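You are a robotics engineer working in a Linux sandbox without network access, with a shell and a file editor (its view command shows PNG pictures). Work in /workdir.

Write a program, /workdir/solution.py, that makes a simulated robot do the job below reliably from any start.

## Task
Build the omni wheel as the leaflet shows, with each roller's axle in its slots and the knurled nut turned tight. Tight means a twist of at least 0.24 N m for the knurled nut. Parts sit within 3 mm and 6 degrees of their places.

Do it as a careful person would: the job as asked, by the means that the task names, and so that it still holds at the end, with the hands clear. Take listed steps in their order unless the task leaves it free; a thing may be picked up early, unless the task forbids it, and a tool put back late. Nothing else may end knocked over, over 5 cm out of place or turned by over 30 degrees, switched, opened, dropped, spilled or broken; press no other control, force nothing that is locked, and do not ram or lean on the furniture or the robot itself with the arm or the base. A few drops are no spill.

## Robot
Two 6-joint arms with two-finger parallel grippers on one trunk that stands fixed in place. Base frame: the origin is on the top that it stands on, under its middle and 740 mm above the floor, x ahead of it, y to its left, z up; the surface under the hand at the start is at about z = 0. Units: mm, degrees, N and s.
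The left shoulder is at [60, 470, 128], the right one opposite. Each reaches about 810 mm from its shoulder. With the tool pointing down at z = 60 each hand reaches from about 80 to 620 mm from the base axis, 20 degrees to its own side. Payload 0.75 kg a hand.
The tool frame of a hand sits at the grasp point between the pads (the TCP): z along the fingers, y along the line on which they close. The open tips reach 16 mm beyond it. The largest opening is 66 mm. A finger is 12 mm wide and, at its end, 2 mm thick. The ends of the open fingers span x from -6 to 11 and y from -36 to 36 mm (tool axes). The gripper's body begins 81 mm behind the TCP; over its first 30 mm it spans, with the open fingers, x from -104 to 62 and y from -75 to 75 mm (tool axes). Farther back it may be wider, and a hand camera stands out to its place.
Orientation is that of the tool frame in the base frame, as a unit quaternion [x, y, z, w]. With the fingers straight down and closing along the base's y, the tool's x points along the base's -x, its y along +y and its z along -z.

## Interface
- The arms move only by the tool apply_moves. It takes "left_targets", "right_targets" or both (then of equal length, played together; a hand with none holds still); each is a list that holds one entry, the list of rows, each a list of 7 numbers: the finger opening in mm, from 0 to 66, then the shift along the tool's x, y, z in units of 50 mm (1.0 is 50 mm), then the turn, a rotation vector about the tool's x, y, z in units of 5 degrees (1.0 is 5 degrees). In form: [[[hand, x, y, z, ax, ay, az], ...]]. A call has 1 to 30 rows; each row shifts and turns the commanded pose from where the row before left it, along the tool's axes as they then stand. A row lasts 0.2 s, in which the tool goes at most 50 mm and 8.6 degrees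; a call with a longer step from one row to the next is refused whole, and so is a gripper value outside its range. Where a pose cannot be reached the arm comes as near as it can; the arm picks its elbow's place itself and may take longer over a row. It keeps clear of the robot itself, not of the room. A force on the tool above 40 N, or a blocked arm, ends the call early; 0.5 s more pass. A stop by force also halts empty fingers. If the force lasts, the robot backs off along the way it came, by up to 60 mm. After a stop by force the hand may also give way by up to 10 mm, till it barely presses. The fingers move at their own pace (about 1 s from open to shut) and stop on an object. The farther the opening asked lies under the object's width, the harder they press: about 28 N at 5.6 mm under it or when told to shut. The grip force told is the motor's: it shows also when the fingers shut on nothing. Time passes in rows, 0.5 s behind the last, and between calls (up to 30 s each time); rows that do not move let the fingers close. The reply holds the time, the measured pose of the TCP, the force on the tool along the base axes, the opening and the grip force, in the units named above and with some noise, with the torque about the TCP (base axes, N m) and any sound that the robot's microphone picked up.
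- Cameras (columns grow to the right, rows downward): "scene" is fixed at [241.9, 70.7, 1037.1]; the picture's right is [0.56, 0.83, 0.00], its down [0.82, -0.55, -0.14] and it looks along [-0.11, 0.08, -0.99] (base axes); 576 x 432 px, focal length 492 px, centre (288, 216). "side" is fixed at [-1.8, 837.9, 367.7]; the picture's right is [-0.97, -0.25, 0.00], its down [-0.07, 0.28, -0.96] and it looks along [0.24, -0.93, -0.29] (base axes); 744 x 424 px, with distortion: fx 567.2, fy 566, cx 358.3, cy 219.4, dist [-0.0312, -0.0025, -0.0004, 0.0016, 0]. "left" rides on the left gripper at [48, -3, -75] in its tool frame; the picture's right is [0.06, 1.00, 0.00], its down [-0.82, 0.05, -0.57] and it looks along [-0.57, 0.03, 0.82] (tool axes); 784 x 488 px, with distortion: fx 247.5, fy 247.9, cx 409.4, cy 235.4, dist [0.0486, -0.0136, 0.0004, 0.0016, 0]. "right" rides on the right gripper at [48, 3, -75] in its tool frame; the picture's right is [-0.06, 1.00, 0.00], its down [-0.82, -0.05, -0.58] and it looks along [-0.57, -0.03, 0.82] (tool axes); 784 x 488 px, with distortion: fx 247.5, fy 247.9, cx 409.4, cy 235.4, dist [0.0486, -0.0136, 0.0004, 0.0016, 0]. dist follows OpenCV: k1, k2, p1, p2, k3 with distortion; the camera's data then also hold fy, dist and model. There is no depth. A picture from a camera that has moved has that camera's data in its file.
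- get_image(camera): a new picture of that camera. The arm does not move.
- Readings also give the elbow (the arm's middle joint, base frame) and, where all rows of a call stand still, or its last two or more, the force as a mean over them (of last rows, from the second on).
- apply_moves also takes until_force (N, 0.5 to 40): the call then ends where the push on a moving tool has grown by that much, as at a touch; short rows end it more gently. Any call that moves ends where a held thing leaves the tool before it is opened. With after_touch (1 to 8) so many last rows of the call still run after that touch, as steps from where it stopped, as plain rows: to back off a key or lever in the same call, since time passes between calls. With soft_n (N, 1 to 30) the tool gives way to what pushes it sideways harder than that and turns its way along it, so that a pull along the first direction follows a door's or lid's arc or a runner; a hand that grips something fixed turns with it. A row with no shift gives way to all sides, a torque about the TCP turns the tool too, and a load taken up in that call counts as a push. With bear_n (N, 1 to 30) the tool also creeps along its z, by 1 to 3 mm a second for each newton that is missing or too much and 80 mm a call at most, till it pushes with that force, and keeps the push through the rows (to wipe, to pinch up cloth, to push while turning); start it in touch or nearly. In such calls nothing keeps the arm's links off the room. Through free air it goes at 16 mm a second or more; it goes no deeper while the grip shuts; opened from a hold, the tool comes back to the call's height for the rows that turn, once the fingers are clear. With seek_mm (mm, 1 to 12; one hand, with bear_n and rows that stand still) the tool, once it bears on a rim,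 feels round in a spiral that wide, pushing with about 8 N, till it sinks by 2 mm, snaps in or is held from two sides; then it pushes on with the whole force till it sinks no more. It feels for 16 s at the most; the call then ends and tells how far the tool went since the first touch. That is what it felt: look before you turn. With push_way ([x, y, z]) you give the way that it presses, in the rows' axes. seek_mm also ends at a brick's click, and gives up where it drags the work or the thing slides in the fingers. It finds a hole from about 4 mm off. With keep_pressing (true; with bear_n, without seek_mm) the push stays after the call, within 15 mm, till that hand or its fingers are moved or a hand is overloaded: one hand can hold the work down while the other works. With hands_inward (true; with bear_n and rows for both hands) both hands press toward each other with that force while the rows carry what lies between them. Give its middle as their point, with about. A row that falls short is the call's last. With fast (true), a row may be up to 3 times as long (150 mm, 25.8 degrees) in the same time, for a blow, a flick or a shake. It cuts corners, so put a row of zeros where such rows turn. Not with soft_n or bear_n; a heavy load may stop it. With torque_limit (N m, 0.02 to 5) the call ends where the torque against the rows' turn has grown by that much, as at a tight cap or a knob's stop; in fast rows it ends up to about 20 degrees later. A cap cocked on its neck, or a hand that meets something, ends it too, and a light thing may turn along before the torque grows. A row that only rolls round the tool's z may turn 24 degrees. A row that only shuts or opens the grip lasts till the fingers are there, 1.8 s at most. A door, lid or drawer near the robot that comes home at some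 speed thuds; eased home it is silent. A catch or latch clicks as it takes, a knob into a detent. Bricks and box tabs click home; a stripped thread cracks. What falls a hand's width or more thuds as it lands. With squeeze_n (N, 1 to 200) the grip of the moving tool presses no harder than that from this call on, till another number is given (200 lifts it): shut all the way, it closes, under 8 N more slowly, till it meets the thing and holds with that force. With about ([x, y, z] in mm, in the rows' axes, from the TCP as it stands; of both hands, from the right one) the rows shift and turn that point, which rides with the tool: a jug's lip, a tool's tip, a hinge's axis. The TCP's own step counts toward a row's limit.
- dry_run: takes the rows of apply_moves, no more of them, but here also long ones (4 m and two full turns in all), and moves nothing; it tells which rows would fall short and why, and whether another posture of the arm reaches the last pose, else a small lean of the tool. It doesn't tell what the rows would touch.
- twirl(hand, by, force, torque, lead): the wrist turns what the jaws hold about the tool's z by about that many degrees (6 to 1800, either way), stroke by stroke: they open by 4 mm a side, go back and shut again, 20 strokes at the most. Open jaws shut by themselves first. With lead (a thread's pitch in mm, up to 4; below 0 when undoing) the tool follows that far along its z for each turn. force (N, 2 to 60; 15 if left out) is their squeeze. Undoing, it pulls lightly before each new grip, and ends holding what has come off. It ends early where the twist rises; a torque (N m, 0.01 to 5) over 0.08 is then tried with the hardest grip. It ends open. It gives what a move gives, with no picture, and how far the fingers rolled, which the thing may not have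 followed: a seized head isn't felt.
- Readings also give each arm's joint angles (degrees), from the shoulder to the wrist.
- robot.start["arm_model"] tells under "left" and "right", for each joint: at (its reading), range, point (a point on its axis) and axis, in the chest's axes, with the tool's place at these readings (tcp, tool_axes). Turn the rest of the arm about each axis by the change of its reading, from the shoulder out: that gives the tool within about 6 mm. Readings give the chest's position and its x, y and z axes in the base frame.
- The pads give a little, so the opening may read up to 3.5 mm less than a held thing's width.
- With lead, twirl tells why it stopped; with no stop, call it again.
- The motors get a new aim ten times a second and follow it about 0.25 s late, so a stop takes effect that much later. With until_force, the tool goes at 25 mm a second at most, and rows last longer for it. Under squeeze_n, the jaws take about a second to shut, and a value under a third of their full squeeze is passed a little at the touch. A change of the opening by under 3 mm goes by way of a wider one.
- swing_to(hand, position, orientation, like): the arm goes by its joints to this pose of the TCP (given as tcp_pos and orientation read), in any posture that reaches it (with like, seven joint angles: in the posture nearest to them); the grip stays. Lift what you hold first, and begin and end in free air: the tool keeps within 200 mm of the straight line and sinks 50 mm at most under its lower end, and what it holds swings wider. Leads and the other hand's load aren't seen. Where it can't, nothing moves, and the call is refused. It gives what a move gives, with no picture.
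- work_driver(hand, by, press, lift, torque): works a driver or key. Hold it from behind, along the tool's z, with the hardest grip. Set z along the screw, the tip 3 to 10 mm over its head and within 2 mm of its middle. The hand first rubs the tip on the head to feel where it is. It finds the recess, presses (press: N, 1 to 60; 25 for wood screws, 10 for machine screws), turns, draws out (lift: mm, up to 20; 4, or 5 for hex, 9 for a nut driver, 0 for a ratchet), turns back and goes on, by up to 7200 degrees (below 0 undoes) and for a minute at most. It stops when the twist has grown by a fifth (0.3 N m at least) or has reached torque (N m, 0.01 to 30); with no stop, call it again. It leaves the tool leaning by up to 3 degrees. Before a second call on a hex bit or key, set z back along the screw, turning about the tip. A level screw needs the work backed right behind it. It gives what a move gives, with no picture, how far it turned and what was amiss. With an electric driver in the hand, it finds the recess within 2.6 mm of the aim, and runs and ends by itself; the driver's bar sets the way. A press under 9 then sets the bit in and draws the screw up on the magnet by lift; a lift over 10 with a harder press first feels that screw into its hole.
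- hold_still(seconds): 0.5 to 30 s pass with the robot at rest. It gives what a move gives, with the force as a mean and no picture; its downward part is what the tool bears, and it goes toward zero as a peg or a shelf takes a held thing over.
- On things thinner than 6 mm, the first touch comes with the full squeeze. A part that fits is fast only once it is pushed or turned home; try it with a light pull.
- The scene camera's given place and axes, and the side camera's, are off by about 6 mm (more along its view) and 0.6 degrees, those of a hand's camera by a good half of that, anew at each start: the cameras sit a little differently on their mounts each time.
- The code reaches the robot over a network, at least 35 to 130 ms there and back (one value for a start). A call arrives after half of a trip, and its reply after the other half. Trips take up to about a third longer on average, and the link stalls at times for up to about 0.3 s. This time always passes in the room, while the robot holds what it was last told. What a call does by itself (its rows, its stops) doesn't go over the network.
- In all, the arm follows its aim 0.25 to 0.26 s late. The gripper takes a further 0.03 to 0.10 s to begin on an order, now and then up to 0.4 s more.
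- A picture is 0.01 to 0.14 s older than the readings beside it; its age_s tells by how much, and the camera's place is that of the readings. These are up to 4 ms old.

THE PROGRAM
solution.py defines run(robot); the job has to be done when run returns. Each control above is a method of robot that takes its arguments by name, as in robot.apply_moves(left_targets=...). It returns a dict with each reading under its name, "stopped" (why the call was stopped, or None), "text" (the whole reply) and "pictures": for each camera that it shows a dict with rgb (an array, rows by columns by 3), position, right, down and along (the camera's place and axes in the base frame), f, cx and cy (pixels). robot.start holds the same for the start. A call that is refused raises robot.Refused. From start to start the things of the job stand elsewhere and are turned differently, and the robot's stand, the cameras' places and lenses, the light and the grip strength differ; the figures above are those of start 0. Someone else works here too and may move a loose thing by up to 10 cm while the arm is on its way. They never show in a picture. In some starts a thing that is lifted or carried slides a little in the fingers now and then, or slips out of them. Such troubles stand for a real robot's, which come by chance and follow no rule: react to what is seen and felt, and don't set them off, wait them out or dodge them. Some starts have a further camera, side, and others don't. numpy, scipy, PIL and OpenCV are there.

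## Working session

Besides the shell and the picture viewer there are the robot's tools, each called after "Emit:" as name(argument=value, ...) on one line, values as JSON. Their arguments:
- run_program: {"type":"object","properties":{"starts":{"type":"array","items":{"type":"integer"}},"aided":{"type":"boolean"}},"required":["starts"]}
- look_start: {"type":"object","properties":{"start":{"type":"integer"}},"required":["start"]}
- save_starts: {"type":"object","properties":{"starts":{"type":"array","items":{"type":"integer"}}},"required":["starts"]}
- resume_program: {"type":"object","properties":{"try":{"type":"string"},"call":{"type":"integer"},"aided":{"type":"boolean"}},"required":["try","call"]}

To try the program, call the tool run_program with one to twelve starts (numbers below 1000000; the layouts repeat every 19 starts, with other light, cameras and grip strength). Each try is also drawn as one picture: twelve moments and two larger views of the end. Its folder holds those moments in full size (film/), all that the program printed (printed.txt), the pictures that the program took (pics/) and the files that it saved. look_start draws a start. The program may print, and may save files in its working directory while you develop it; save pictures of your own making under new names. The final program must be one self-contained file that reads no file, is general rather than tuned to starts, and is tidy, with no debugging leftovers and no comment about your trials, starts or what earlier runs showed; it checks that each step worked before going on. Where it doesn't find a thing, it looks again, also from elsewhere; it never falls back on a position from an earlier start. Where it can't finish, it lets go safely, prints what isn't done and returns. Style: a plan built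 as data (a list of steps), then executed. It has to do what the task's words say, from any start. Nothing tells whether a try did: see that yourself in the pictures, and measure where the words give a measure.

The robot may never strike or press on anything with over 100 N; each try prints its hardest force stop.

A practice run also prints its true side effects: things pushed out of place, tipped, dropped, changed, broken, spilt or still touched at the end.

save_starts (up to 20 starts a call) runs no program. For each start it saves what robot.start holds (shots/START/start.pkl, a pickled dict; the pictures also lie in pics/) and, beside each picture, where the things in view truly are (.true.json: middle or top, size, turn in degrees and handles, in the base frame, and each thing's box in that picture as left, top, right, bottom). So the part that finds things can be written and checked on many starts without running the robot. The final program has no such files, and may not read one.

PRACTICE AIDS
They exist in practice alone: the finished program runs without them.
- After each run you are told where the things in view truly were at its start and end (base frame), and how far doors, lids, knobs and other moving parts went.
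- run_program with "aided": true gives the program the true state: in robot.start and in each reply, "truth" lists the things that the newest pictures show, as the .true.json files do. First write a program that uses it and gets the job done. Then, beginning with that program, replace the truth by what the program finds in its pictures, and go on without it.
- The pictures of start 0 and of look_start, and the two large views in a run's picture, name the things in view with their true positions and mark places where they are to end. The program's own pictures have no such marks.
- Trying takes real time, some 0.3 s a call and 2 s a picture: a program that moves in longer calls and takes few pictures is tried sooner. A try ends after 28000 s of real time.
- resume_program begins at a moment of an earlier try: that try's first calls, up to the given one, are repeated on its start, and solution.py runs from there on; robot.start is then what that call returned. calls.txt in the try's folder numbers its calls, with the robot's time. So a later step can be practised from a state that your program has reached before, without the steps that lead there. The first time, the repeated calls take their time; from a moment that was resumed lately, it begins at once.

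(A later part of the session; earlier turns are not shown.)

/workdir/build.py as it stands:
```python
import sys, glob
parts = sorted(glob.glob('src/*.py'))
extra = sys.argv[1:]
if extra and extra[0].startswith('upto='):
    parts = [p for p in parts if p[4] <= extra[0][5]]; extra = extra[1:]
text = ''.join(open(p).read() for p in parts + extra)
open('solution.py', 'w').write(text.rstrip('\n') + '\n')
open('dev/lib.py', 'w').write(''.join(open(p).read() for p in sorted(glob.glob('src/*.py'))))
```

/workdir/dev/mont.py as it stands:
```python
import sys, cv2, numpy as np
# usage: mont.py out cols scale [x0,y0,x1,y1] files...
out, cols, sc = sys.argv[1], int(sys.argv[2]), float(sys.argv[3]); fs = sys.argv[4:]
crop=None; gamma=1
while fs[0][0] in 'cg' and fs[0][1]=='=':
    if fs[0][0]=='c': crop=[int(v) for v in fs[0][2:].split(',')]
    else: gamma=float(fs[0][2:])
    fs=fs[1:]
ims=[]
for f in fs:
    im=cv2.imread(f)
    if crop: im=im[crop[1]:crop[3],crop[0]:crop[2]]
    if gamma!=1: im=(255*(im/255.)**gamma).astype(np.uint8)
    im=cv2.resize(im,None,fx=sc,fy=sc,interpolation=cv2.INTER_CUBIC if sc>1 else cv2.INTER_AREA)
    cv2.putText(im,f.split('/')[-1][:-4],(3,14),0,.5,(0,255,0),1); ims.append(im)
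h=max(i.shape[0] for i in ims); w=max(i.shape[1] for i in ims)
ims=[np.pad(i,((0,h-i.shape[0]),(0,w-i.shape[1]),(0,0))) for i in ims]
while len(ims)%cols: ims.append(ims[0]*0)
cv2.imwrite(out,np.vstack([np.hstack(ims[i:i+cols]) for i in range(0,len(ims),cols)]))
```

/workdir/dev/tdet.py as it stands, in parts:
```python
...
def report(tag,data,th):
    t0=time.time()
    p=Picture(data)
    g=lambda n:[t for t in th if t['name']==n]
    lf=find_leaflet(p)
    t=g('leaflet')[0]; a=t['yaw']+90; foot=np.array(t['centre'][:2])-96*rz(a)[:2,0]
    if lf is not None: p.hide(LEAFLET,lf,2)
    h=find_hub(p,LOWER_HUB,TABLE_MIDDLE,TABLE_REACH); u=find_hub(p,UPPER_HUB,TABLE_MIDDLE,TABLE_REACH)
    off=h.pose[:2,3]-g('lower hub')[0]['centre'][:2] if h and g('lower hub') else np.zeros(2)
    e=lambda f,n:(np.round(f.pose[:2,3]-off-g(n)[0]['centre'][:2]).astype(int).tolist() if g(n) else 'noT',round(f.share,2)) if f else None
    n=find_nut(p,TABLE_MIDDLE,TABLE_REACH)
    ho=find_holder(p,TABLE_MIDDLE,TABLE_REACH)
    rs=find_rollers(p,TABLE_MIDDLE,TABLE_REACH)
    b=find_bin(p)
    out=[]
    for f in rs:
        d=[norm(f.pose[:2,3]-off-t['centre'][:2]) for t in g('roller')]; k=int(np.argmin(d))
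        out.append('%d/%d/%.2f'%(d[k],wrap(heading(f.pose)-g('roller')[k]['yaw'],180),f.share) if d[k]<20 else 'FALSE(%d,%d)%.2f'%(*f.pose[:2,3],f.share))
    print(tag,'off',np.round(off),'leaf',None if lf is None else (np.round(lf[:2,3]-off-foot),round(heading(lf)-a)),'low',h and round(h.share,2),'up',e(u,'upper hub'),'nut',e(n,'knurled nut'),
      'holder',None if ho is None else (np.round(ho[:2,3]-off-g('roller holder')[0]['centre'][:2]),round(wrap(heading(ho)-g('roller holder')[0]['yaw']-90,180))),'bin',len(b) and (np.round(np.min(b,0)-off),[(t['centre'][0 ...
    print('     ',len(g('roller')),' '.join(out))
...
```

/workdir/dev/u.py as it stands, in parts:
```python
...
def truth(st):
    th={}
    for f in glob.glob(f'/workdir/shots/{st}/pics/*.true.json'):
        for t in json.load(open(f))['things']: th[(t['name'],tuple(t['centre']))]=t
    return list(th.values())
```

```bash
cd /workdir && ls dev && cat dev/t_nut3.py
```

```text
an10.py
an15.py
an6.py
an6b.py
an6c.py
an6d.py
an7.py
an8.py
an9.py
base.py
d15.pkl
fing.py
fit_lower.py
fit_roller.py
fit_upper.py
hand.py
hand2.py
hv.py
hv2.py
hv3.py
hv4.py
lay.py
leaf.py
leaf2.py
lib.py
lower.pkl
mont.py
out6.pkl
pole.py
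rect.py
t_calib.py
t_common.py
t_data.py
t_kp.py
t_land.py
t_nut.py
t_nut2.py
t_nut3.py
t_roll.py
t_state.py
t_tol.py
t_top.py
tdet.py
tdet2.py
tdet3.py
tnut.py
u.py
upper.pkl
vis0.py
def run(robot):
    A = Arm(robot, 'right')
    A.mount, A.offsets, hub, _, P, rel = [np.array(x) for x in STATE]
    A.grip = 26
    def show(tag, pic=True):
        d = A.pose[:3, 3] - P[:3, 3]
        print(tag, d, round(A.q[5], 1), 'tilt %.1f' % tilt(A.pose), A.force, A.torque[2], A.opening, A.reply['stopped'], 'lead', (A.aim - A.q)[[0, 5]],
              [v[1] for v in snap(A, tag).values()][::2] if pic else '')
    def lead(F):
        z = forward(A.side, A.q)[2, 3]
        J = np.array([forward(A.side, A.q + .01 * e)[2, 3] - z for e in np.eye(6)]) * 100 * 57.3 / 1000
        return -F * J * np.array([0, .36, .22, 0, 0, 0])
    def roll(deg, per, **o):
        n = math.ceil(abs(deg) / per)
        A.command = A.command @ pose(rz(deg)); A.aim = inverse(A.side, A.command)
        return A.play([[float(A.grip), 0, 0, 0, 0, 0, deg / n / 5]] * n + A.still(3), **o)
    def lean(d):
        a = A.aim.copy(); return A.play(A.rows([a + d * k / 3 for k in (1, 2, 3)]) + A.still(3))
    W = pose(rz(6), (329.5, -10.7, 16))
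    def wheel():
        pic = A.look()
        g = best_guess(pic, with_rollers(UPPER_HUB, range(6), 16), W, [W @ pose(rz(a)) for a in range(-30, 30, 3)])
        pic.hide(NUT, pose(None, W[:3, 3] + [0, 0, 20]), 4)
        h = fit_shape(pic, with_rollers(UPPER_HUB, range(6), 16), g, (3, 3, 2, .5, .5, 5))
        print('     wheel', h.pose[:3, 3], round(heading(h.pose), 1), h.count, round(h.share, 2), (inv(A.pose) @ h.pose)[:3, 3])
        W[:] = flat(h.pose, 16)
    def over(tip, x):
        T = A.pose.copy(); T[:2, 3] = W[:2, 3]; T[:3, :3] = rz(heading(T) + 180) @ DOWN; T[2, 3] = tip + TIP
        return T @ shift(-x)
    B = Arm(robot, 'left'); sync(B); B.offsets = np.array([0.97, .05, -.41, 3.74, .07, 1.68])
    A.set_grip(44); A.glide(over(70, 0), 5)
    roll(115 - A.q[5], 24)
    wheel(); A.descend(over(42, 2), (18, 10, 4, 0)); wheel()
    A.set_grip(0); show('hard')
    hub = pose(rz(8), (317.8, -6.2, 0))
    spot = min((carry(hub @ pose(rz(30 + 60 * k)), [51, 0, 24]) for k in range(6)), key=lambda p: norm(p - shoulder('left')))
    def leaning(p, lean):
        def miss(x):
            T = forward('left', np.array([x[0], x[1], x[2], 0, x[3], 0]) + B.offsets)
            return np.r_[carry(T, [8, 0, TIP]) - p, x[1] + x[2] + x[3] - (180 - lean)]
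        x = least_squares(miss, B.q[[0, 1, 2, 4]]).x
        return np.array([x[0], x[1], x[2], 0, x[3], 0])
    def go(q, n):
        path = B.q + (q - B.q) * np.linspace(0, 1, n + 1)[1:, None]
        st = B.follow(path)
        print('  helper', st, B.q, 'tip', carry(B.pose, [8, 0, TIP]) - spot, B.force, B.opening)
    back = (shoulder('left') - spot) * [1, 1, 0]; back /= norm(back)
    B.grip = 0
    go(leaning(spot + 120 * back + [0, 0, 110], 0), 14)
    go(leaning(spot + 60 * back + [0, 0, 80], 50), 14)
    go(leaning(spot + [0, 0, 22], 50), 8)
    for h in (12, 5, -1, -7):
        q = leaning(spot + [0, 0, h], 50); lead_ = B.aim - B.q
        B.play(B.rows(B.q + (q - B.q) * np.linspace(0, 1, 5)[1:, None] + lead_))
        print('  helper', B.q, 'tip', carry(B.pose, [8, 0, TIP]) - spot, B.force)
    snap(A, 'x')
    z = carry(forward('left', B.q), [8, 0, TIP])[2]
    J = np.array([carry(forward('left', B.q + .01 * e), [8, 0, TIP])[2] - z for e in np.eye(6)]) * 100 * 57.3 / 1000
    d = -J * np.array([0, .36, .22, 0, 1.3, 0])
    for F in (6, 6, 6):
        a = B.aim.copy(); B.play(B.rows([a + F * d * k / 3 for k in (1, 2, 3)]) + B.still(3))
        print('  helper', B.reply['stopped'], B.q, 'tip', carry(B.pose, [8, 0, TIP]) - spot, B.force, B.torque)
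    for k in range(14):
        roll(3, 1)
        show('  turn')
    print(A.reply['text'][-300:])
    B.read(A.reply); print('  helper', B.q, 'tip', carry(B.pose, [8, 0, TIP]) - spot, B.force, B.torque)
    A.set_grip(50)
    a = B.aim.copy(); B.play(B.rows([a - 18 * d * k / 3 for k in (1, 2, 3)]))
    go(leaning(spot + [0, 0, 22], 50), 6)
    go(leaning(spot + 60 * back + [0, 0, 80], 50), 8)
    go(leaning(spot + 120 * back + [0, 0, 110], 0), 14)
```

View /workdir/start0/pics/000_scene.png

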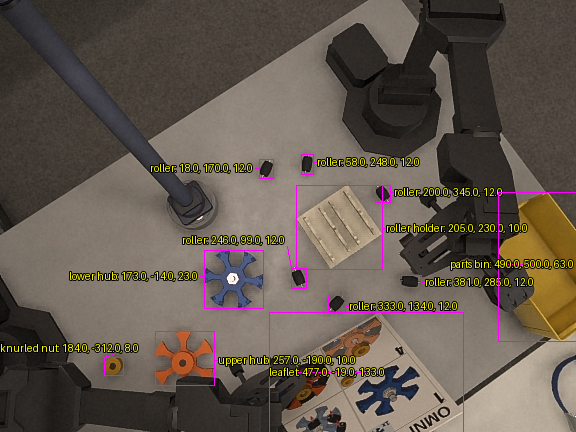

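```bash
cd /workdir && cat dev/t_roll.py dev/t_top.py dev/t_nut.py dev/t_calib.py
```

```text
def run(robot):
    th = {}
    for t in robot.start['truth']: th.setdefault(t['name'], []).append(t)
    L, R = Arm(robot, 'left'), Arm(robot, 'right')
    park(L); park(R)
    A = L
    hub = calibrate(A, th['lower hub'][0]['centre'])
    print('hub', hub[:3, 3], heading(hub))
    def snap(tag, extra=None):
        r = robot.get_image(camera=A.side)
        LOG.append((tag, A.side, r['pictures'][A.side], A.pose, A.mount, A.opening, extra, r.get('truth')))
        pickle.dump(LOG, open('log.pkl', 'wb'))
    def facing(T):
        return min((T, T @ pose(rz(180))), key=lambda t: abs(A.joints(t)[5]))
    for k, t in enumerate(th['roller']):
        c = t['centre']
        A.glide(shift(z=120 - A.pose[2, 3]) @ A.pose)
        T = facing(pose(rz(t['yaw']) @ DOWN, (c[0], c[1], 70)))
        A.glide(shift(z=50) @ T); A.glide(T, 10)
        f = see_roller(A, c)
        print('roller', c, t['yaw'], f.pose[:3, 3], round(heading(f.pose), 1), f.count, round(f.share, 2))
        G = facing(flat(f.pose, ROLLER_RADIUS) @ pose(DOWN)) @ shift(-3, 0, -7.5)
        A.grip = 40
        A.descend(G, (28, 14, 5, 0))
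        print(' at grasp', to_six(inv(G) @ A.pose), A.force)
        A.set_grip(16)
        print(' shut', A.opening, A.reply[A.side + '_grasp_force'], to_six(inv(G) @ A.pose))
        rel = inv(A.pose) @ flat(f.pose, ROLLER_RADIUS)
        A.glide(shift(z=25) @ A.pose, 5)
        A.glide(shift(z=75 - A.pose[2, 3]) @ A.pose)
        snap('held', rel)
        S = hub @ pose(rz(60*k)) @ pose(rz(90), (SLOT_RADIUS, 0, AXLE_HEIGHT))
        P = facing(S @ pose(DOWN)) @ shift(-3, 0, -7.5)
        A.glide(shift(z=55) @ P); A.descend(P, (40, 28))
        snap('hover', (rel, hub))
        pic = A.look()
        h = fit_shape(pic, LOWER_HUB, hub, (3, 3, 1, .5, .5, 3), (10, 7, 4, 3, 2), pic.black_things())
        print(' hub', to_six(inv(hub) @ h.pose), h.count, round(h.share, 2), h.spread)
        hub = flat(h.pose)
        S = hub @ pose(rz(60*k)) @ pose(rz(90), (SLOT_RADIUS, 0, AXLE_HEIGHT))
        P = facing(S @ pose(DOWN)) @ shift(-3, 0, -7.5)
        for height in (21, 15, 9, 4, 0.5):
            A.nudge(shift(z=height) @ P, gain=.7)
            print('  ', height, to_six(inv(P) @ A.pose), A.force)
        snap('in', (rel, hub))
        A.set_grip(31)
        snap('open', (rel, hub))
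        A.glide(shift(z=25) @ A.pose, 3)
        print(' up', to_six(inv(P) @ A.pose))
        A.grip = 66
        A.glide(shift(z=35) @ A.pose)
        snap('after', (rel, hub))
    park(A)
    A.glide(pose(DOWN, (700, 300, 230)))
    print(A.reply['stopped'], A.reply['text'][:600])
def run(robot):
    L, R = Arm(robot, 'left'), Arm(robot, 'right')
    A = R
    sync(L); sync(R)
    hub = calibrate(A, (323, 8))
    print('hub', hub[:3, 3], heading(hub))
    A.glide(turned(A, pose(DOWN, (310, -191, 130)), 10)); A.glide(shift(z=-40) @ A.pose, 10)
    f = see_hub(A, UPPER_HUB, (310, -191))
    print('upper', f.pose[:3, 3], f.count, f.share)
    U = flat(f.pose)
    G = turned(A, U @ pose(DOWN, (0, 0, 10.5 + TIP)), 60) @ shift(-2)
    A.grip = 60
    A.descend(G, (28, 14, 5, 0))
    A.set_grip(36)
    rel = inv(A.pose) @ U
    A.glide(shift(z=25) @ A.pose, 5); A.glide(shift(z=45) @ A.pose)
    pic = A.look()
    h = fit_shape(pic, UPPER_HUB, A.pose @ rel, (3, 3, 2, 3, 3, 3))
    print('held', to_six(inv(A.pose @ rel) @ h.pose), h.count, h.share, h.spread)
    rel = inv(A.pose) @ h.pose
    snap(A, 'held', rel, 'side')
    P = min((hub @ pose(rz(a), (0, 0, HUB_TOP)) @ inv(rel) for a in range(0, 360, 60)), key=lambda t: abs(A.joints(t)[5]))
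    A.glide(shift(z=62) @ P); A.descend(P, (48, 40))
    pic = A.look(); pic.hide(UPPER_HUB, A.pose @ rel, 2)
    h = fit_shape(pic, with_rollers(LOWER_HUB, range(6)), hub, (3, 3, 1, .5, .5, 3))
    print(' hub', to_six(inv(hub) @ h.pose), h.count, round(h.share, 2), h.spread)
    snap(A, 'hover', (rel, hub))
    for height in (35, 31, 27, 22, 14, 7, 2, 0):
        A.nudge(shift(z=height) @ P, gain=.7)
        print('  ', height, to_six(inv(P) @ A.pose), A.force)
        if height in (22, 0): print(snap(A, 'down', (rel, hub)))
    A.set_grip(58)
    A.glide(shift(z=25) @ A.pose, 3); A.grip = 66; A.glide(shift(z=35) @ A.pose)
    print(snap(A, 'after', (rel, hub))); snap(A, 'after', None, 'side')
    A.glide(turned(A, pose(DOWN, (313, -312, 110)), 10)); A.glide(shift(z=-40) @ A.pose, 10)
    pic = A.look()
    g = pose(None, (313, -312, 0))
    g = best_guess(pic, NUT, g, [shift(x, y) @ g for x in range(-30, 31, 2) for y in range(-30, 31, 2)])
    f = fit_shape(pic, NUT, g, (10, 10, 3, .5, .5, .01))
    print('nut', f.pose[:3, 3], f.count, f.share)
    N = flat(f.pose)
    G = turned(A, N @ pose(DOWN, (0, 0, 3 + TIP)), 10)
    A.grip = 50
    A.descend(G, (28, 14, 5, 0))
    A.set_grip(26)
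    rel = inv(A.pose) @ N
    A.glide(shift(z=25) @ A.pose, 5); A.glide(shift(z=45) @ A.pose)
    pic = A.look()
    h = fit_shape(pic, NUT, A.pose @ rel, (3, 3, 2, 3, 3, .01))
    print('held', A.opening, to_six(rel), to_six(inv(A.pose @ rel) @ h.pose), h.count, h.share, h.spread)
    rel = inv(A.pose) @ h.pose
    P = turned(A, hub @ pose(DOWN, (0, 0, BOLT_TOP + rel[2, 3])), 10)
    A.glide(shift(z=35) @ P); A.descend(P, (22, 14))
    pic = A.look(); pic.hide(NUT, A.pose @ rel, 2)
    h = fit_shape(pic, with_rollers(UPPER_HUB, range(6), HUB_TOP), hub @ shift(z=HUB_TOP), (3, 3, 1, .5, .5, 3))
    print(' wheel', to_six(inv(hub) @ h.pose), h.count, round(h.share, 2), h.spread)
    snap(A, 'hover', (rel, hub))
    P = turned(A, flat(h.pose) @ pose(DOWN, (0, 0, BOLT_TOP + rel[2, 3])), 10) 
    P = P @ shift(-rel[0, 3], -rel[1, 3])
    for height in (8, 4, 2):
        A.nudge(shift(z=height) @ P, gain=.7)
        print('  ', height, to_six(inv(P) @ A.pose), A.force)
    snap(A, 'hover', (rel, hub))
    print('ARM', repr(A.mount.tolist()), repr(A.offsets.tolist()), repr(hub.tolist()), repr(A.command.tolist()))
    pickle.dump((A.mount, A.offsets, hub, A.command, P, rel), open('state.pkl', 'wb'))
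def run(robot):
    A = Arm(robot, 'right')
    A.mount, A.offsets, hub, A.command, P, rel = [np.array(x) for x in STATE]
    A.aim = inverse(A.side, A.command); A.grip = 26
    W = [hub @ shift(z=16)]
    def show(tag, pic=True):
        d = A.pose[:3, 3] - P[:3, 3]
        print(tag, round(A.reply['t']), d, round(A.q[5], 1), 'tilt %.1f' % tilt(A.pose), A.force, A.torque[2], A.opening, A.reply['stopped'], 'lead', A.aim - A.q)
        if pic: print('    ', list(snap(A, tag, W[0]).values()))
    def wheel():
        pic = A.look()
        g = best_guess(pic, with_rollers(UPPER_HUB, range(6), 16), W[0], [W[0] @ pose(rz(a)) for a in range(-30, 30, 3)])
        pic.hide(NUT, pose(None, W[0][:3, 3] + [0, 0, 22]), 4); pic.hide(NUT, pose(None, W[0][:3, 3] + [0, 0, 30]), 4)
        h = fit_shape(pic, with_rollers(UPPER_HUB, range(6), 16), g, (3, 3, 2, .5, .5, 5))
        print('     wheel', h.pose[:3, 3], round(heading(h.pose), 1), h.count, round(h.share, 2), (inv(A.pose) @ h.pose)[:3, 3])
        if h.good(50, .5): W[0] = flat(h.pose, 16)
    def lead(F):
        z = forward(A.side, A.q)[2, 3]
        J = np.array([forward(A.side, A.q + .01 * e)[2, 3] - z for e in np.eye(6)]) * 100 * 57.3 / 1000
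        return -F * J * np.array([0, .6, .35, 0, 0, 0])
    def roll(deg, per, **o):
        n = math.ceil(abs(deg) / per)
        A.command = A.command @ pose(rz(deg)); A.aim = inverse(A.side, A.command)
        return A.play([[float(A.grip), 0, 0, 0, 0, 0, deg / n / 5]] * n, **o)
    def lean(d):
        a = A.aim.copy(); return A.play(A.rows([a + d * k / 3 for k in (1, 2, 3)]))
    A.nudge(shift(z=-2) @ P, gain=0.7); show('touch'); wheel()
    for i in range(9):
        d = lead(8); lean(d); show('press', False)
        st = roll(150 - A.q[5], 24, torque_limit=0.15); show('turn'); wheel()
        if st: break
        lean(-d); show('ease', False)
        A.set_grip(44)
        roll(-150 - A.q[5], 24); show('back', False)
        T = A.pose.copy(); T[:2, 3] = W[0][:2, 3]; T[:3, :3] = rz(heading(T) + 180) @ DOWN; T[2, 3] = P[2, 3] - 1.46 * (i + .5) - 1
        A.nudge(T, gain=.7)
        A.set_grip(26); show('shut', False)
    print(A.reply['text'][-400:])
    A.play(A.still(3)); show('rest')
    pickle.dump((A.mount, A.offsets, hub, A.command, P, rel), open('state.pkl', 'wb'))
import pickle
np.set_printoptions(precision=2, suppress=True, linewidth=170)
def run(robot):
    th = {}
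    for t in robot.start['truth']: th.setdefault(t['name'], t)
    LOG = []
    L, R = Arm(robot, 'left'), Arm(robot, 'right')
    def snap(A, tag):
        r = robot.get_image(camera=A.side); LOG.append((tag, A.side, r['pictures'][A.side], A.q.copy(), A.opening, A.told))
    def park(A): A.glide(pose(DOWN, (230, -SIGN[A.side]*330, 220)), 40)
    park(L); park(R)
    for A in (L, R):
        s = SIGN[A.side]
        A.glide(pose(DOWN, (220, -s*120, 160)), 40)
        snap(A, 'finger'); A.set_grip(24); snap(A, 'finger'); A.set_grip(66)
        for name in ('lower hub', 'upper hub'):
            c = np.array(th[name]['centre'], float)
            for yaw, h, ti in ((s*10, 130, 0), (s*70, 130, 0), (s*130, 130, 0), (s*70, 75, 0), (s*70, 100, -20)):
                T = pose(rz(yaw) @ DOWN @ ry(ti), (c[0], c[1], h))
                q = A.joints(T)
                if (q < JOINT_LOW).any() or (q > JOINT_HIGH).any() or c[0] < 140: continue
                A.glide(T @ shift(z=-15), 40); A.glide(T, 4)
                e0 = to_six(inv(T) @ A.pose)
                t0 = A.reply['t']; ok = A.settle(T)
                print(A.side, name, yaw, h, e0, ok, round((A.reply['t']-t0)), to_six(inv(T) @ A.pose)[:3], A.leads[1], A.leads[-1])
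                snap(A, name)
            A.glide(pose(rz(s*40) @ DOWN, (220, -s*120, 160)), 40)
        park(A)
    pickle.dump((th, LOG), open('log.pkl', 'wb'))
```

```bash
cd /workdir && python3 build.py && cd dev && sed -i 's/np.round(ho\[:2,3\]-off/np.round(ho.pose[:2,3]-off/; s/heading(ho)-g/heading(ho.pose)-g/' tdet.py && time python3 tdet.py; cat lay.py; cat t_common.py
```

```text
19 off [10. 12.] leaf (array([-1.,  1.]), 0) low 0.89 up ([-1, 1], 0.97) nut ([-1, 4], 1.0) holder (array([-0., -1.]), 0) bin (array([380., 426.]), [(372.0, 425.0)]) 2.4s
      6 1/-1/1.00 2/-2/1.00 2/0/1.00 1/0/1.00 0/0/1.00 1/1/1.00
20 off [ 2. -4.] leaf (array([3., 4.]), 1) low 0.87 up ([3, -3], 0.94) nut ([4, -1], 1.0) holder (array([-3.,  4.]), 1) bin (array([424., 436.]), [(422.0, 425.0)]) 2.6s
      6 2/0/1.00 3/1/1.00 7/2/1.00 6/1/1.00 4/0/1.00 5/1/0.95 FALSE(-25,-11)0.59 FALSE(390,489)0.56 FALSE(144,475)0.56 FALSE(-137,-243)0.54
21 off [-2.  2.] leaf (array([2., 2.]), 0) low 0.9 up ([-2, 1], 0.97) nut ([-2, 1], 1.0) holder (array([2., 1.]), 0) bin (array([484., 432.]), [(472.0, 425.0)]) 2.5s
      6 1/0/1.00 0/0/1.00 0/0/1.00 0/-1/1.00 0/-2/1.00 1/2/1.00 FALSE(-104,448)0.63 FALSE(-88,448)0.59 FALSE(62,489)0.59
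22 off [3. 4.] leaf (array([3., 1.]), 1) low 0.89 up ([0, 0], 0.94) nut ([-1, 1], 1.0) holder (array([1., 1.]), 0) bin (array([331., 432.]), [(322.0, 425.0)]) 2.5s
      6 1/4/1.00 0/0/1.00 0/-1/1.00 0/0/1.00 0/-4/1.00 1/1/1.00 FALSE(480,-410)0.77 FALSE(524,-473)0.67 FALSE(-210,-395)0.62 FALSE(5,460)0.60 FALSE(406,484)0.57 FALSE(5,-481)0.56 FALSE(-181,-248)0.53
24 off [8. 4.] leaf (array([3., 1.]), 1) low 0.9 up ([0, -2], 0.95) nut ([1, -1], 0.95) holder (array([ 1., -1.]), 0) bin (array([482., 334.]), [(472.0, 325.0)]) 2.9s
      6 1/-1/1.00 0/1/1.00 2/2/1.00 1/-3/1.00 2/1/1.00 1/4/1.00 FALSE(-86,445)0.73 FALSE(-44,445)0.67 FALSE(-41,61)0.65 FALSE(-102,445)0.62 FALSE(-12,7)0.62 FALSE(375,-485)0.59 FALSE(362,-459)0.59 FALSE(426,-486)0.59 FALSE(-227,320)0.56 FALSE(-204,343)0.53 FALSE(-209,372)0.53 FALSE(398,-435)0.50
25 off [ 4. -5.] leaf (array([-1.,  5.]), 2) low 0.91 up ([2, 3], 0.97) nut ([4, 3], 1.0) holder (array([-3., -2.]), 1) bin (array([422., 477.]), [(422.0, 475.0)]) 2.3s
      6 3/0/1.00 6/-1/1.00 5/0/1.00 3/0/1.00 1/0/1.00 2/10/0.89 FALSE(43,484)0.57 FALSE(597,-367)0.50
27 off [-3. -4.] leaf (array([1., 2.]), 1) low 0.86 up ([1, 0], 0.96) nut ([1, -1], 0.96) holder (array([-1.,  0.]), 0) bin (array([375., 378.]), [(372.0, 375.0)]) 2.8s
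      6 2/0/1.00 1/0/1.00 1/1/1.00 2/0/1.00 4/1/1.00 1/0/0.95 FALSE(-44,-427)0.80 FALSE(70,-488)0.53 FALSE(-20,0)0.50
29 off [-13.   3.] leaf (array([-3.,  2.]), -2) low 0.94 up ([-4, 1], 0.86) nut ([-1, 3], 0.86) holder (array([ 2., -3.]), -1) bin (array([437., 369.]), [(422.0, 375.0)]) 2.3s
      6 7/-5/1.00 5/-4/1.00 5/-2/1.00 1/3/1.00 3/2/1.00 5/-6/0.91 FALSE(-41,-17)0.58
31 off [13.  1.] leaf (array([-0., -3.]), 0) low 0.93 up ([-2, 1], 0.95) nut ([-4, 5], 0.94) holder (array([3., 1.]), -1) bin (array([437., 477.]), [(422.0, 475.0)]) 2.5s
      6 4/0/1.00 3/0/1.00 0/0/1.00 4/-2/1.00 1/0/1.00 2/1/1.00 FALSE(-195,-299)0.85 FALSE(584,-367)0.83 FALSE(-129,-299)0.83 FALSE(62,421)0.69 FALSE(92,421)0.62 FALSE(615,-416)0.53
34 off [-5.  4.] leaf (array([4., 2.]), 1) low 0.96 up ([-1, -1], 0.91) nut ([0, -2], 1.0) holder (array([1., 2.]), 0) bin (array([483., 432.]), [(472.0, 425.0)]) 2.8s
      6 1/0/1.00 0/-1/1.00 1/1/1.00 0/1/1.00 0/-1/1.00 FALSE(-65,446)0.80 2/3/0.78 FALSE(-95,446)0.75 FALSE(-42,-11)0.72 FALSE(-118,446)0.71 FALSE(-32,453)0.56
from u import *
for st in range(19):
    S=pickle.load(open(f'../shots/{st}/start.pkl','rb')); th=truth(st)
    g=lambda n:[t for t in th if t['name']==n]
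    c=lambda n:[tuple(int(v) for v in t['centre'][:2]) for t in g(n)]
    print(st, 'L',np.round(S['left_tcp_pos']),np.round(S['left_joint angles'][5:]),'R',np.round(S['right_tcp_pos']),'leaf',c('leaflet'),g('leaflet')[0]['yaw'],'hub',c('lower hub'),'up',c('upper hub'),'nut',c('knurled nut'),'bin',c('parts bin'), len(g('roller')), np.round(S['pictures']['scene']['position']))
import pickle
np.set_printoptions(precision=2, suppress=True, linewidth=170)
LOG = []
def park(A): A.glide(pose(rz(SIGN[A.side]*20) @ DOWN, (280, -SIGN[A.side]*400, 230)))
def see_hub(A, shape, near, reach=60):
    pic = A.look()
    g, score = match_hub(pic, shape.colour, 14 if shape.colour == 'blue' else 8, near, reach)
    return fit_shape(pic, shape, g, (15, 15, 15, 6, 6, 6), (14, 10, 7, 4, 3, 2))
def ok(A, T):
    q = A.joints(T); return (q > JOINT_LOW).all() and (q < JOINT_HIGH).all()
def calibrate(A, c):
    s = SIGN[A.side]
    A.glide(pose(rz(s*40) @ DOWN, (220, -s*140, 170)))
    print('mount', A.calibrate_mount(), to_six(A.mount))
    rad = np.array([c[0], c[1], 0]) - shoulder(A.side) * [1, 1, 0]; az = math.degrees(math.atan2(rad[1], rad[0]))
    views = []
    for yaw, h, dx, dy in ((-90, 140, 0, -90), (-90, 140, 0, 40), (0, 150, 0, 90), (0, 150, 0, -90), (90, 140, 0, 0), (0, 80, 0, 0)):
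        T = pose(rz(az + yaw) @ DOWN, (c[0], c[1], h)) @ shift(dx, dy, 0)
        if not ok(A, T): continue
        A.glide(T); A.play(A.still())
        f = see_hub(A, with_rollers(LOWER_HUB, range(6)), c)
        if f.good(60, .6): views.append((A.q.copy(), inv(A.pose) @ f.pose))
        if views: w = A.calibrate_joints(views)
        print(f.count, round(f.share, 2), round(w, 1), A.offsets)
    return flat(forward(A.side, views[-1][0] + A.offsets) @ views[-1][1])
def see_roller(A, near):
    pic = A.look()
    best = None
    for yaw in range(0, 180, 30):
        g = pose(rz(yaw), (near[0], near[1], ROLLER_RADIUS))
        g = best_guess(pic, ROLLER, g, [shift(x, y) @ g for x in range(-20, 21, 2) for y in range(-20, 21, 2)])
        f = fit_shape(pic, ROLLER, g, (10, 10, 4, .01, 2, 30), (10, 7, 4, 3, 2))
        if best is None or f.count > best.count: best = f
    return best
def sync(A):
    T = A.told
    A.read(A.robot.swing_to(hand=A.side, position=T[:3, 3].tolist(), orientation=Rotation.from_matrix(T[:3, :3]).as_quat().tolist()))
    A.command = T; A.aim = inverse(A.side, T)
def snap(A, tag, extra=None, cam=None):
    cam = cam or A.side
    r = A.robot.get_image(camera=cam)
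    LOG.append((tag, cam, r['pictures'][cam], A.pose, A.mount, A.opening, extra, r.get('truth')))
    pickle.dump(LOG, open('log.pkl', 'wb'))
    return {t['name']: (t['centre'], t['yaw'], t['tilt']) for t in r.get('truth', []) if t['name'] in ('lower hub', 'upper hub', 'knurled nut')}
def turned(A, T, period):
    return min((T @ pose(rz(a)) for a in range(0, 360, period)), key=lambda t: abs(A.joints(t)[5]))
def news(A):
    return [l for l in A.reply['text'].split('\n') if not l.startswith(('left_', 'right_', 'chest', 't:', 'left joints', 'right joints'))], A.reply['stopped']
real	0m26.465s
user	0m25.760s
sys	0m1.160s
```

```bash
cd /workdir/dev && python3 lay.py; python3 - <<'E'
from u import *
for st in range(19):
    th=truth(st)
    print(st,[(int(t['centre'][0]),int(t['centre'][1]),int(t['centre'][2]),int(t['yaw'])) for t in th if t['name']=='roller'],[(t['centre'][:2],t['yaw']) for t in th if t['name']=='roller holder'])
E
cd /workdir; python3 dev/mont.py v/lay.png 4 0.85 $(for s in 19 20 21 22 24 25 27 29 31 34; do ls runs/023_start$s/pics/*scene*.png | tail -1; done); ls runs/023_start19 runs/023_start19/pics | head -40
```

```text
0 L [301. 291. 322.] [108.  36.] R [350. -55. 214.] leaf [(477, -19)] -95.0 hub [(173, -14)] up [(257, -190)] nut [(184, -312)] bin [(490, 500)] 6 [ 242.   71. 1037.]
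1 L [418. 290. 215.] [90. 27.] R [342. -94. 214.] leaf [(491, -48)] -91.0 hub [(203, -40)] up [(138, -259)] nut [(259, -351)] bin [(540, 500)] 6 [-126.  450.  815.]
2 L [321. 150. 236.] [96. 51.] R [ 337. -108.  214.] leaf [(580, -25)] -87.0 hub [(347, -62)] up [(82, -176)] nut [(347, -226)] bin [] 6 [ 174.  113. 1014.]
3 L [264. 325. 325.] [108.  35.] R [289.   3. 212.] leaf [(430, 2)] -88.0 hub [(150, 16)] up [(190, -189)] nut [(16, -125)] bin [(440, 500)] 6 [-133.  165. 1018.]
4 L [361. 212. 215.] [90. 40.] R [ 338. -105.  214.] leaf [(587, 16)] -85.0 hub [(323, 7)] up [(310, -191)] nut [(313, -312)] bin [(590, 500)] 6 [ 224. -158. 1368.]
5 L [340. 103. 213.] [96. 53.] R [ 343. -240.  267.] leaf [(569, -66)] -94.0 hub [(266, -76)] up [(210, -348)] nut [(388, -88)] bin [(590, 400)] 6 [ 440.   19. 1370.]
6 L [283. 214. 287.] [101.  49.] R [348. -69. 214.] leaf [(525, -48)] -80.0 hub [(209, 72)] up [(213, -140)] nut [(287, -357)] bin [] 6 [-125.   51. 1043.]
7 L [322. 269. 291.] [102.  38.] R [349. -62. 212.] leaf [(582, -14)] -90.0 hub [(334, 14)] up [(381, -200)] nut [(224, -337)] bin [(590, 500)] 6 [-119.  -60. 1002.]
8 L [372. 191. 215.] [92. 42.] R [276. -91. 270.] leaf [(463, -65)] -88.0 hub [(243, -57)] up [(240, -260)] nut [(108, -346)] bin [(490, 450)] 6 [-46.  39. 994.]
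9 L [395. 385. 258.] [96. 14.] R [290.  -1. 212.] leaf [(550, 78)] -94.0 hub [(217, 71)] up [(201, -198)] nut [(390, -135)] bin [(540, 550)] 6 [   4.  -12. 1029.]
10 L [344. 339. 269.] [97. 25.] R [ 396. -470.  204.] leaf [(501, -128)] -81.0 hub [(194, -27)] up [(253, -263)] nut [(55, -168)] bin [(540, 450)] 6 [-118.  -37. 1084.]
11 L [309. 174. 268.] [100.  50.] R [ 327. -135.  215.] leaf [(531, -131)] -88.0 hub [(303, 5)] up [(275, -174)] nut [(185, -373)] bin [(540, 450)] 6 [ 111. -101. 1073.]
12 L [336. 249. 276.] [100.  39.] R [346. -74. 213.] leaf [(537, -10)] -95.0 hub [(252, 77)] up [(257, -146)] nut [(58, -265)] bin [(540, 550)] 6 [  -5.  233. 1017.]
13 L [324. 142. 214.] [92. 51.] R [ 326. -137.  214.] leaf [(572, -45)] -94.0 hub [(305, 20)] up [(309, -155)] nut [(389, -297)] bin [] 6 [ 427. -213.  984.]
14 L [327. 135. 215.] [93. 51.] R [ 327. -136.  215.] leaf [(604, -73)] -88.0 hub [(312, -129)] up [(310, -369)] nut [(168, -243)] bin [(590, 400)] 6 [ -13. -123. 1060.]
15 L [268. 232. 334.] [110.  49.] R [351. -48. 213.] leaf [(591, -46)] -89.0 hub [(364, -10)] up [(154, -130)] nut [(393, -280)] bin [] 6 [ -74.  -60. 1388.]
16 L [343. 240. 244.] [94. 39.] R [353. -33. 213.] leaf [(606, 47)] -92.0 hub [(285, 11)] up [(337, -158)] nut [(150, -277)] bin [(590, 500)] 6 [  28.    2. 1023.]
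17 L [376. 184. 214.] [92. 42.] R [284. -59. 243.] leaf [(532, -10)] -89.0 hub [(247, -18)] up [(214, -245)] nut [(384, -263)] bin [(540, 450)] 6 [ 553.  203. 1321.]
18 L [310. 281. 306.] [104.  37.] R [289. -18. 213.] leaf [(574, 5)] -97.0 hub [(260, 36)] up [(316, -171)] nut [(165, -254)] bin [] 6 [ -13.  111. 1029.]
0 [(246, 99, 12, 168), (333, 134, 12, -76), (58, 248, 12, -45), (200, 345, 12, 179), (18, 170, 12, 122), (381, 285, 12, -131)] [([205.0, 230.0], -90.0)]
1 [(91, -19, 12, -121), (281, 262, 19, 75), (216, 101, 12, 55), (397, 234, 12, 166), (98, 221, 12, 19), (384, 286, 12, 176)] [([255.0, 230.0], -90.0)]
2 [(446, 269, 12, 28), (306, 107, 12, -14), (130, 34, 12, 57), (154, 261, 12, -12), (228, -30, 12, 167), (433, 109, 12, -15)] [([305.0, 230.0], -90.0)]
3 [(99, 146, 12, -163), (18, 307, 12, -164), (-51, 155, 12, 124), (253, 66, 12, -75), (266, 215, 12, 15), (240, 334, 12, -118)] [([155.0, 230.0], -90.0)]
4 [(93, 149, 12, 86), (336, 121, 12, -11), (191, 48, 12, 12), (345, 355, 12, 32), (203, 359, 12, -53), (424, 209, 12, -71)] [([305.0, 230.0], -90.0)]
5 [(95, -93, 12, -102), (375, 11, 12, -82), (108, 141, 12, -29), (360, -287, 12, 176), (401, 263, 12, 57), (332, 238, 12, -156)] [([305.0, 130.0], -90.0)]
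6 [(65, 237, 12, -176), (296, 183, 12, 156), (229, 392, 11, 151), (88, 153, 12, -30), (371, 217, 12, 130), (431, 243, 12, -101)] [([255.0, 280.0], -90.0)]
7 [(421, 121, 12, 95), (161, 31, 12, -75), (444, 264, 12, -62), (104, 210, 12, -49), (232, 36, 12, 55), (311, 372, 12, 151)] [([305.0, 230.0], -90.0)]
8 [(80, -20, 12, -94), (356, 270, 12, -165), (227, 263, 12, -81), (313, 199, 12, 46), (44, 226, 19, -121), (214, 174, 12, -43)] [([91.0, 197.0], -86.0)]
9 [(-4, 223, 12, 138), (390, 346, 12, 121), (313, 175, 12, 171), (94, 203, 12, 49), (348, 122, 12, 160), (79, 112, 12, -103)] [([255.0, 280.0], -90.0)]
10 [(389, 184, 12, 121), (248, 285, 12, -162), (204, 148, 17, 32), (48, 234, 12, -38), (422, 251, 12, 26), (130, 143, 12, 96)] [([255.0, 180.0], -90.0)]
11 [(276, 316, 12, -142), (85, -30, 12, 122), (456, 246, 12, 14), (72, 274, 12, 168), (177, 70, 12, -98), (388, 155, 12, -9)] [([255.0, 180.0], -90.0)]
12 [(104, 341, 12, 91), (368, 73, 12, -172), (360, 124, 12, -153), (125, 172, 12, -53), (172, 373, 12, -85), (494, 308, 12, 95)] [([255.0, 280.0], -90.0)]
13 [(512, 216, 12, 179), (190, 205, 12, -32), (339, 126, 12, -99), (182, -1, 12, -75), (202, 324, 12, 80), (432, 200, 12, 90)] [([305.0, 230.0], -90.0)]
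14 [(298, 237, 12, -59), (116, 146, 12, 119), (148, 26, 12, 89), (515, 190, 12, 169), (455, -40, 12, 147), (191, 191, 12, 96)] [([305.0, 130.0], -90.0)]
15 [(212, 102, 12, -135), (265, 263, 17, 26), (376, 344, 12, -156), (458, 273, 12, 98), (418, 164, 12, 9), (120, 277, 12, 153)] [([305.0, 230.0], -90.0)]
16 [(169, 84, 12, -90), (107, 183, 12, -17), (396, 322, 12, 74), (189, 315, 12, 155), (449, 51, 12, 138), (307, 143, 12, -1)] [([305.0, 230.0], -90.0)]
17 [(2, 122, 12, -146), (349, -84, 12, -84), (68, 119, 12, -7), (283, 346, 12, 61), (120, 70, 12, 164), (435, 270, 12, -158)] [([255.0, 180.0], -90.0)]
18 [(389, 90, 12, 82), (103, 198, 12, -25), (338, 360, 12, 119), (269, 363, 12, 158), (95, 43, 12, 105), (402, 202, 12, -97)] [([305.0, 230.0], -90.0)]
runs/023_start19:
calls.txt
film
film.png
log.pkl
pics
printed.txt
solution.py

runs/023_start19/pics:
000_left.json
000_left.png
000_right.json
000_right.png
000_scene.json
000_scene.png
000_side.json
000_side.png
006_scene.json
006_scene.png
007_left.json
007_left.png
009_left.json
009_left.png
012_left.json
012_left.png
014_left.json
014_left.png
017_left.json
017_left.png
018_right.json
018_right.png
020_right.json
020_right.png
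023_right.json
023_right.png
025_right.json
025_right.png
028_right.json
028_right.png
```

View /workdir/v/lay.png

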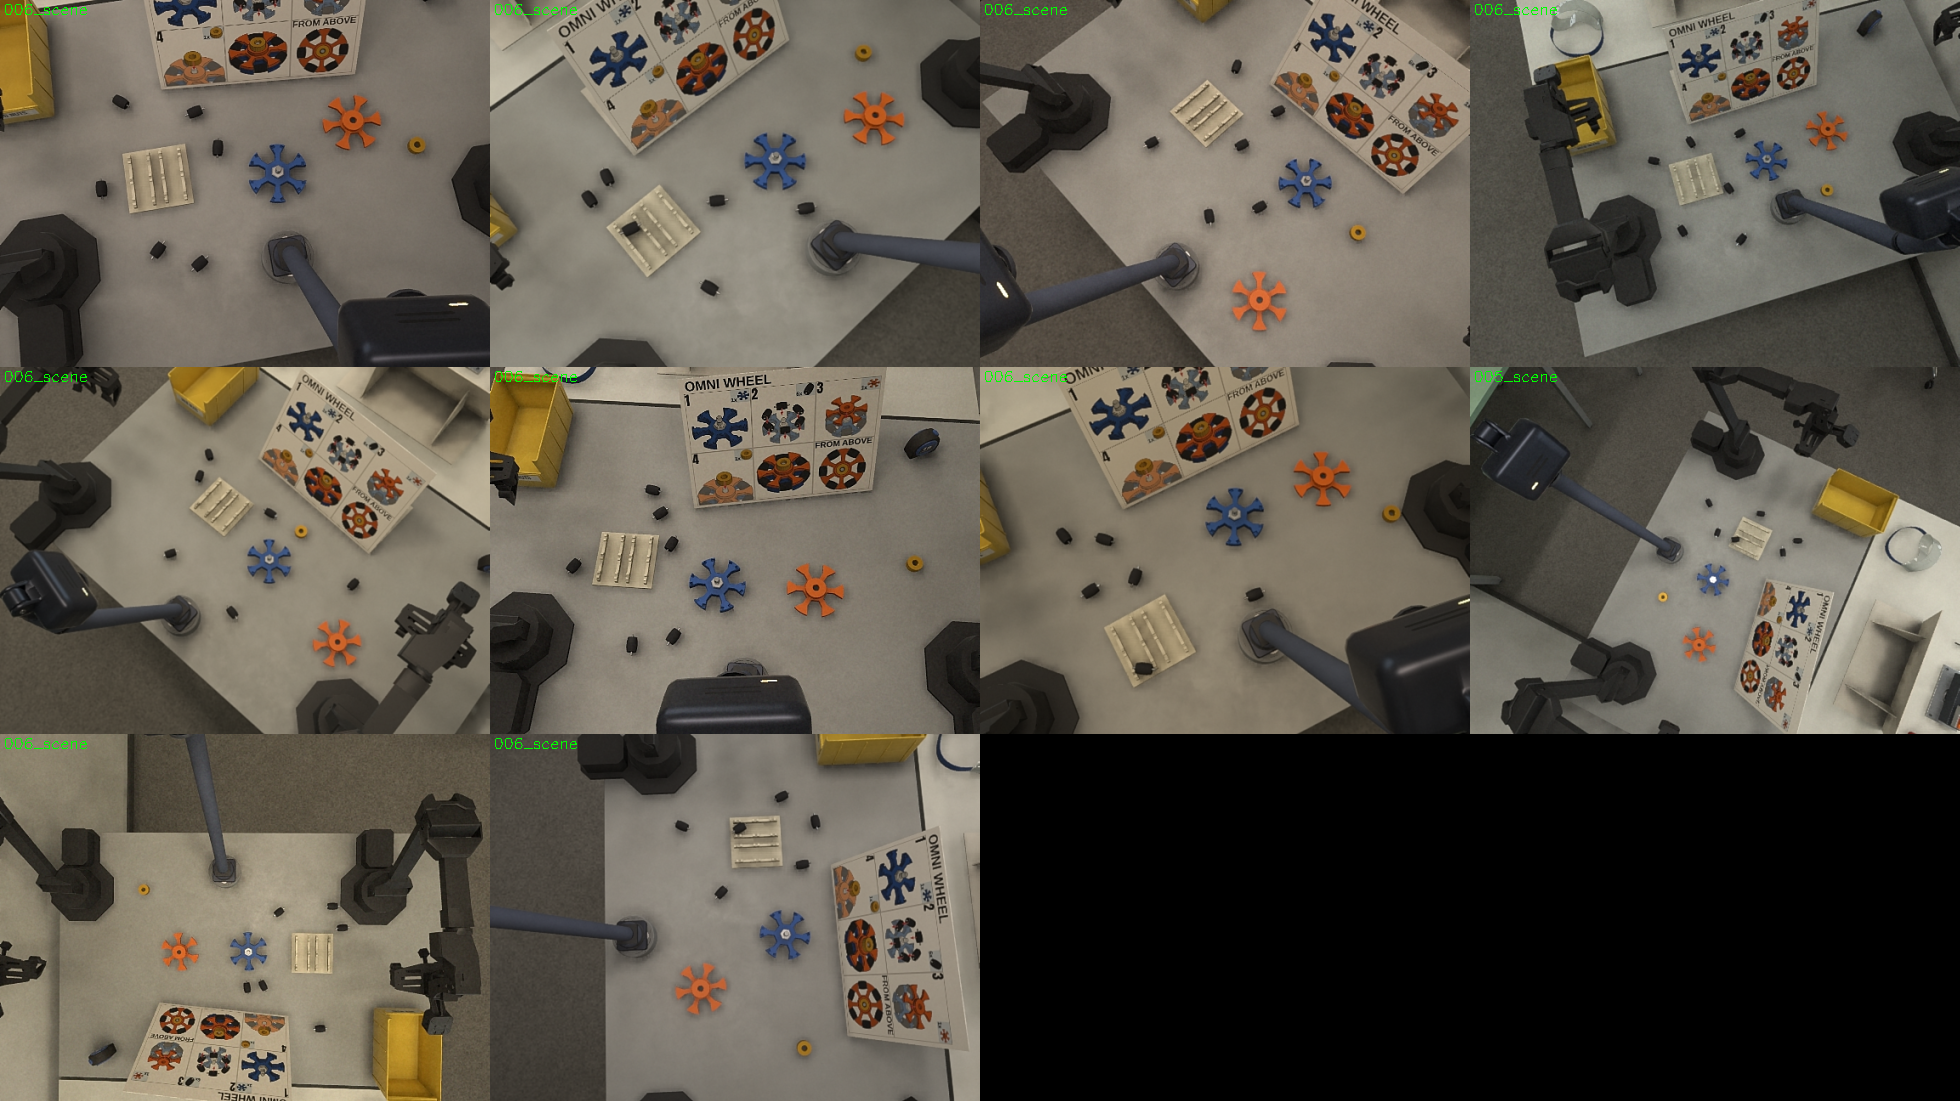

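```bash
cd /workdir && tail -80 runs/023_start19/solution.py; cat runs/023_start19/printed.txt | head -40; head -30 runs/023_start19/calls.txt
```

```text
                row[5] = wrap(row[5], 60)
            return np.r_[(np.array(rows) / (0.3, 0.3, 0.25, 0.6, 0.6, 0.15)).ravel(), x[:6] / (1, 0.7, 0.8, 3, 2, 3.5)]

        solved = least_squares(misses, np.r_[self.offsets, 0, 0, 0])
        self.offsets = solved.x[:6]
        return float(np.abs(solved.fun[:-6]).max())


import pickle
np.set_printoptions(precision=2, suppress=True, linewidth=170)
LOG = []
def park(A): A.glide(pose(rz(SIGN[A.side]*20) @ DOWN, (280, -SIGN[A.side]*400, 230)))
def see_hub(A, shape, near, reach=60):
    pic = A.look()
    g, score = match_hub(pic, shape.colour, 14 if shape.colour == 'blue' else 8, near, reach)
    return fit_shape(pic, shape, g, (15, 15, 15, 6, 6, 6), (14, 10, 7, 4, 3, 2))
def ok(A, T):
    q = A.joints(T); return (q > JOINT_LOW).all() and (q < JOINT_HIGH).all()
def calibrate(A, c):
    s = SIGN[A.side]
    A.glide(pose(rz(s*40) @ DOWN, (220, -s*140, 170)))
    print('mount', A.calibrate_mount(), to_six(A.mount))
    rad = np.array([c[0], c[1], 0]) - shoulder(A.side) * [1, 1, 0]; az = math.degrees(math.atan2(rad[1], rad[0]))
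    views = []
    for yaw, h, dx, dy in ((-90, 140, 0, -90), (-90, 140, 0, 40), (0, 150, 0, 90), (0, 150, 0, -90), (90, 140, 0, 0), (0, 80, 0, 0)):
        T = pose(rz(az + yaw) @ DOWN, (c[0], c[1], h)) @ shift(dx, dy, 0)
        if not ok(A, T): continue
        A.glide(T); A.play(A.still())
        f = see_hub(A, with_rollers(LOWER_HUB, range(6)), c)
        if f.good(60, .6): views.append((A.q.copy(), inv(A.pose) @ f.pose))
        if views: w = A.calibrate_joints(views)
        print(f.count, round(f.share, 2), round(w, 1), A.offsets)
    return flat(forward(A.side, views[-1][0] + A.offsets) @ views[-1][1])
def see_roller(A, near):
    pic = A.look()
    best = None
    for yaw in range(0, 180, 30):
        g = pose(rz(yaw), (near[0], near[1], ROLLER_RADIUS))
        g = best_guess(pic, ROLLER, g, [shift(x, y) @ g for x in range(-20, 21, 2) for y in range(-20, 21, 2)])
        f = fit_shape(pic, ROLLER, g, (10, 10, 4, .01, 2, 30), (10, 7, 4, 3, 2))
        if best is None or f.count > best.count: best = f
    return best
def sync(A):
    T = A.told
    A.read(A.robot.swing_to(hand=A.side, position=T[:3, 3].tolist(), orientation=Rotation.from_matrix(T[:3, :3]).as_quat().tolist()))
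    A.command = T; A.aim = inverse(A.side, T)
def snap(A, tag, extra=None, cam=None):
    cam = cam or A.side
    r = A.robot.get_image(camera=cam)
    LOG.append((tag, cam, r['pictures'][cam], A.pose, A.mount, A.opening, extra, r.get('truth')))
    pickle.dump(LOG, open('log.pkl', 'wb'))
    return {t['name']: (t['centre'], t['yaw'], t['tilt']) for t in r.get('truth', []) if t['name'] in ('lower hub', 'upper hub', 'knurled nut')}
def turned(A, T, period):
    return min((T @ pose(rz(a)) for a in range(0, 360, period)), key=lambda t: abs(A.joints(t)[5]))
def news(A):
    return [l for l in A.reply['text'].split('\n') if not l.startswith(('left_', 'right_', 'chest', 't:', 'left joints', 'right joints'))], A.reply['stopped']
def run(robot):
    th = {}
    for t in robot.start['truth']: th.setdefault(t['name'], []).append(t)
    L, R = Arm(robot, 'left'), Arm(robot, 'right')
    def jgo(A, q, step=8):
        n = max(1, math.ceil(np.abs(q - A.q).max() / step), math.ceil(norm(forward(A.side, q)[:3, 3] - A.told[:3, 3]) / 40))
        st = A.follow(A.q + (q - A.q) * np.linspace(0, 1, n + 1)[1:, None])
        if st: print(st)
    for A in (L, R):
        T = A.pose.copy(); T[0, 3] = min(T[0, 3], 270); T[2, 3] = min(max(T[2, 3], 200), 260)
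        if A.joints(T)[2] > 40: A.glide(T)
        jgo(A, A.joints(pose(DOWN, (270, -SIGN[A.side] * 470, 250))))
    snap(L, 'park', None, 'scene')
    for A in (L, R):
        A.calibrate_mount()
        for a in (-135, -45, 45, 135):
            q = A.q.copy(); q[5] = a; jgo(A, q); snap(A, 'around')
    for t in th['roller']:
        if t['centre'][2] > 14:
            c = t['centre']
            jgo(L, L.joints(pose(DOWN, (200, 250, 150))))
            for a in (0, 90, 180):
                T = pose(rz(t['yaw'] + a) @ DOWN, (c[0], c[1], 70))
                jgo(L, L.joints(T)); snap(L, 'holder')
1 1.4 s apply_moves
2 3.6 s apply_moves
3 5.2 s apply_moves
4 9.1 s apply_moves
5 9.2 s get_image
6 9.3 s get_image
7 13.8 s apply_moves
8 13.9 s get_image
9 17.4 s apply_moves
10 17.5 s get_image
11 20.9 s apply_moves
12 21.0 s get_image
13 24.4 s apply_moves
14 24.5 s get_image
15 24.6 s get_image
16 29.2 s apply_moves
17 29.3 s get_image
18 32.7 s apply_moves
19 32.8 s get_image
20 36.2 s apply_moves
21 36.3 s get_image
22 40.0 s apply_moves
23 40.0 s get_image
```

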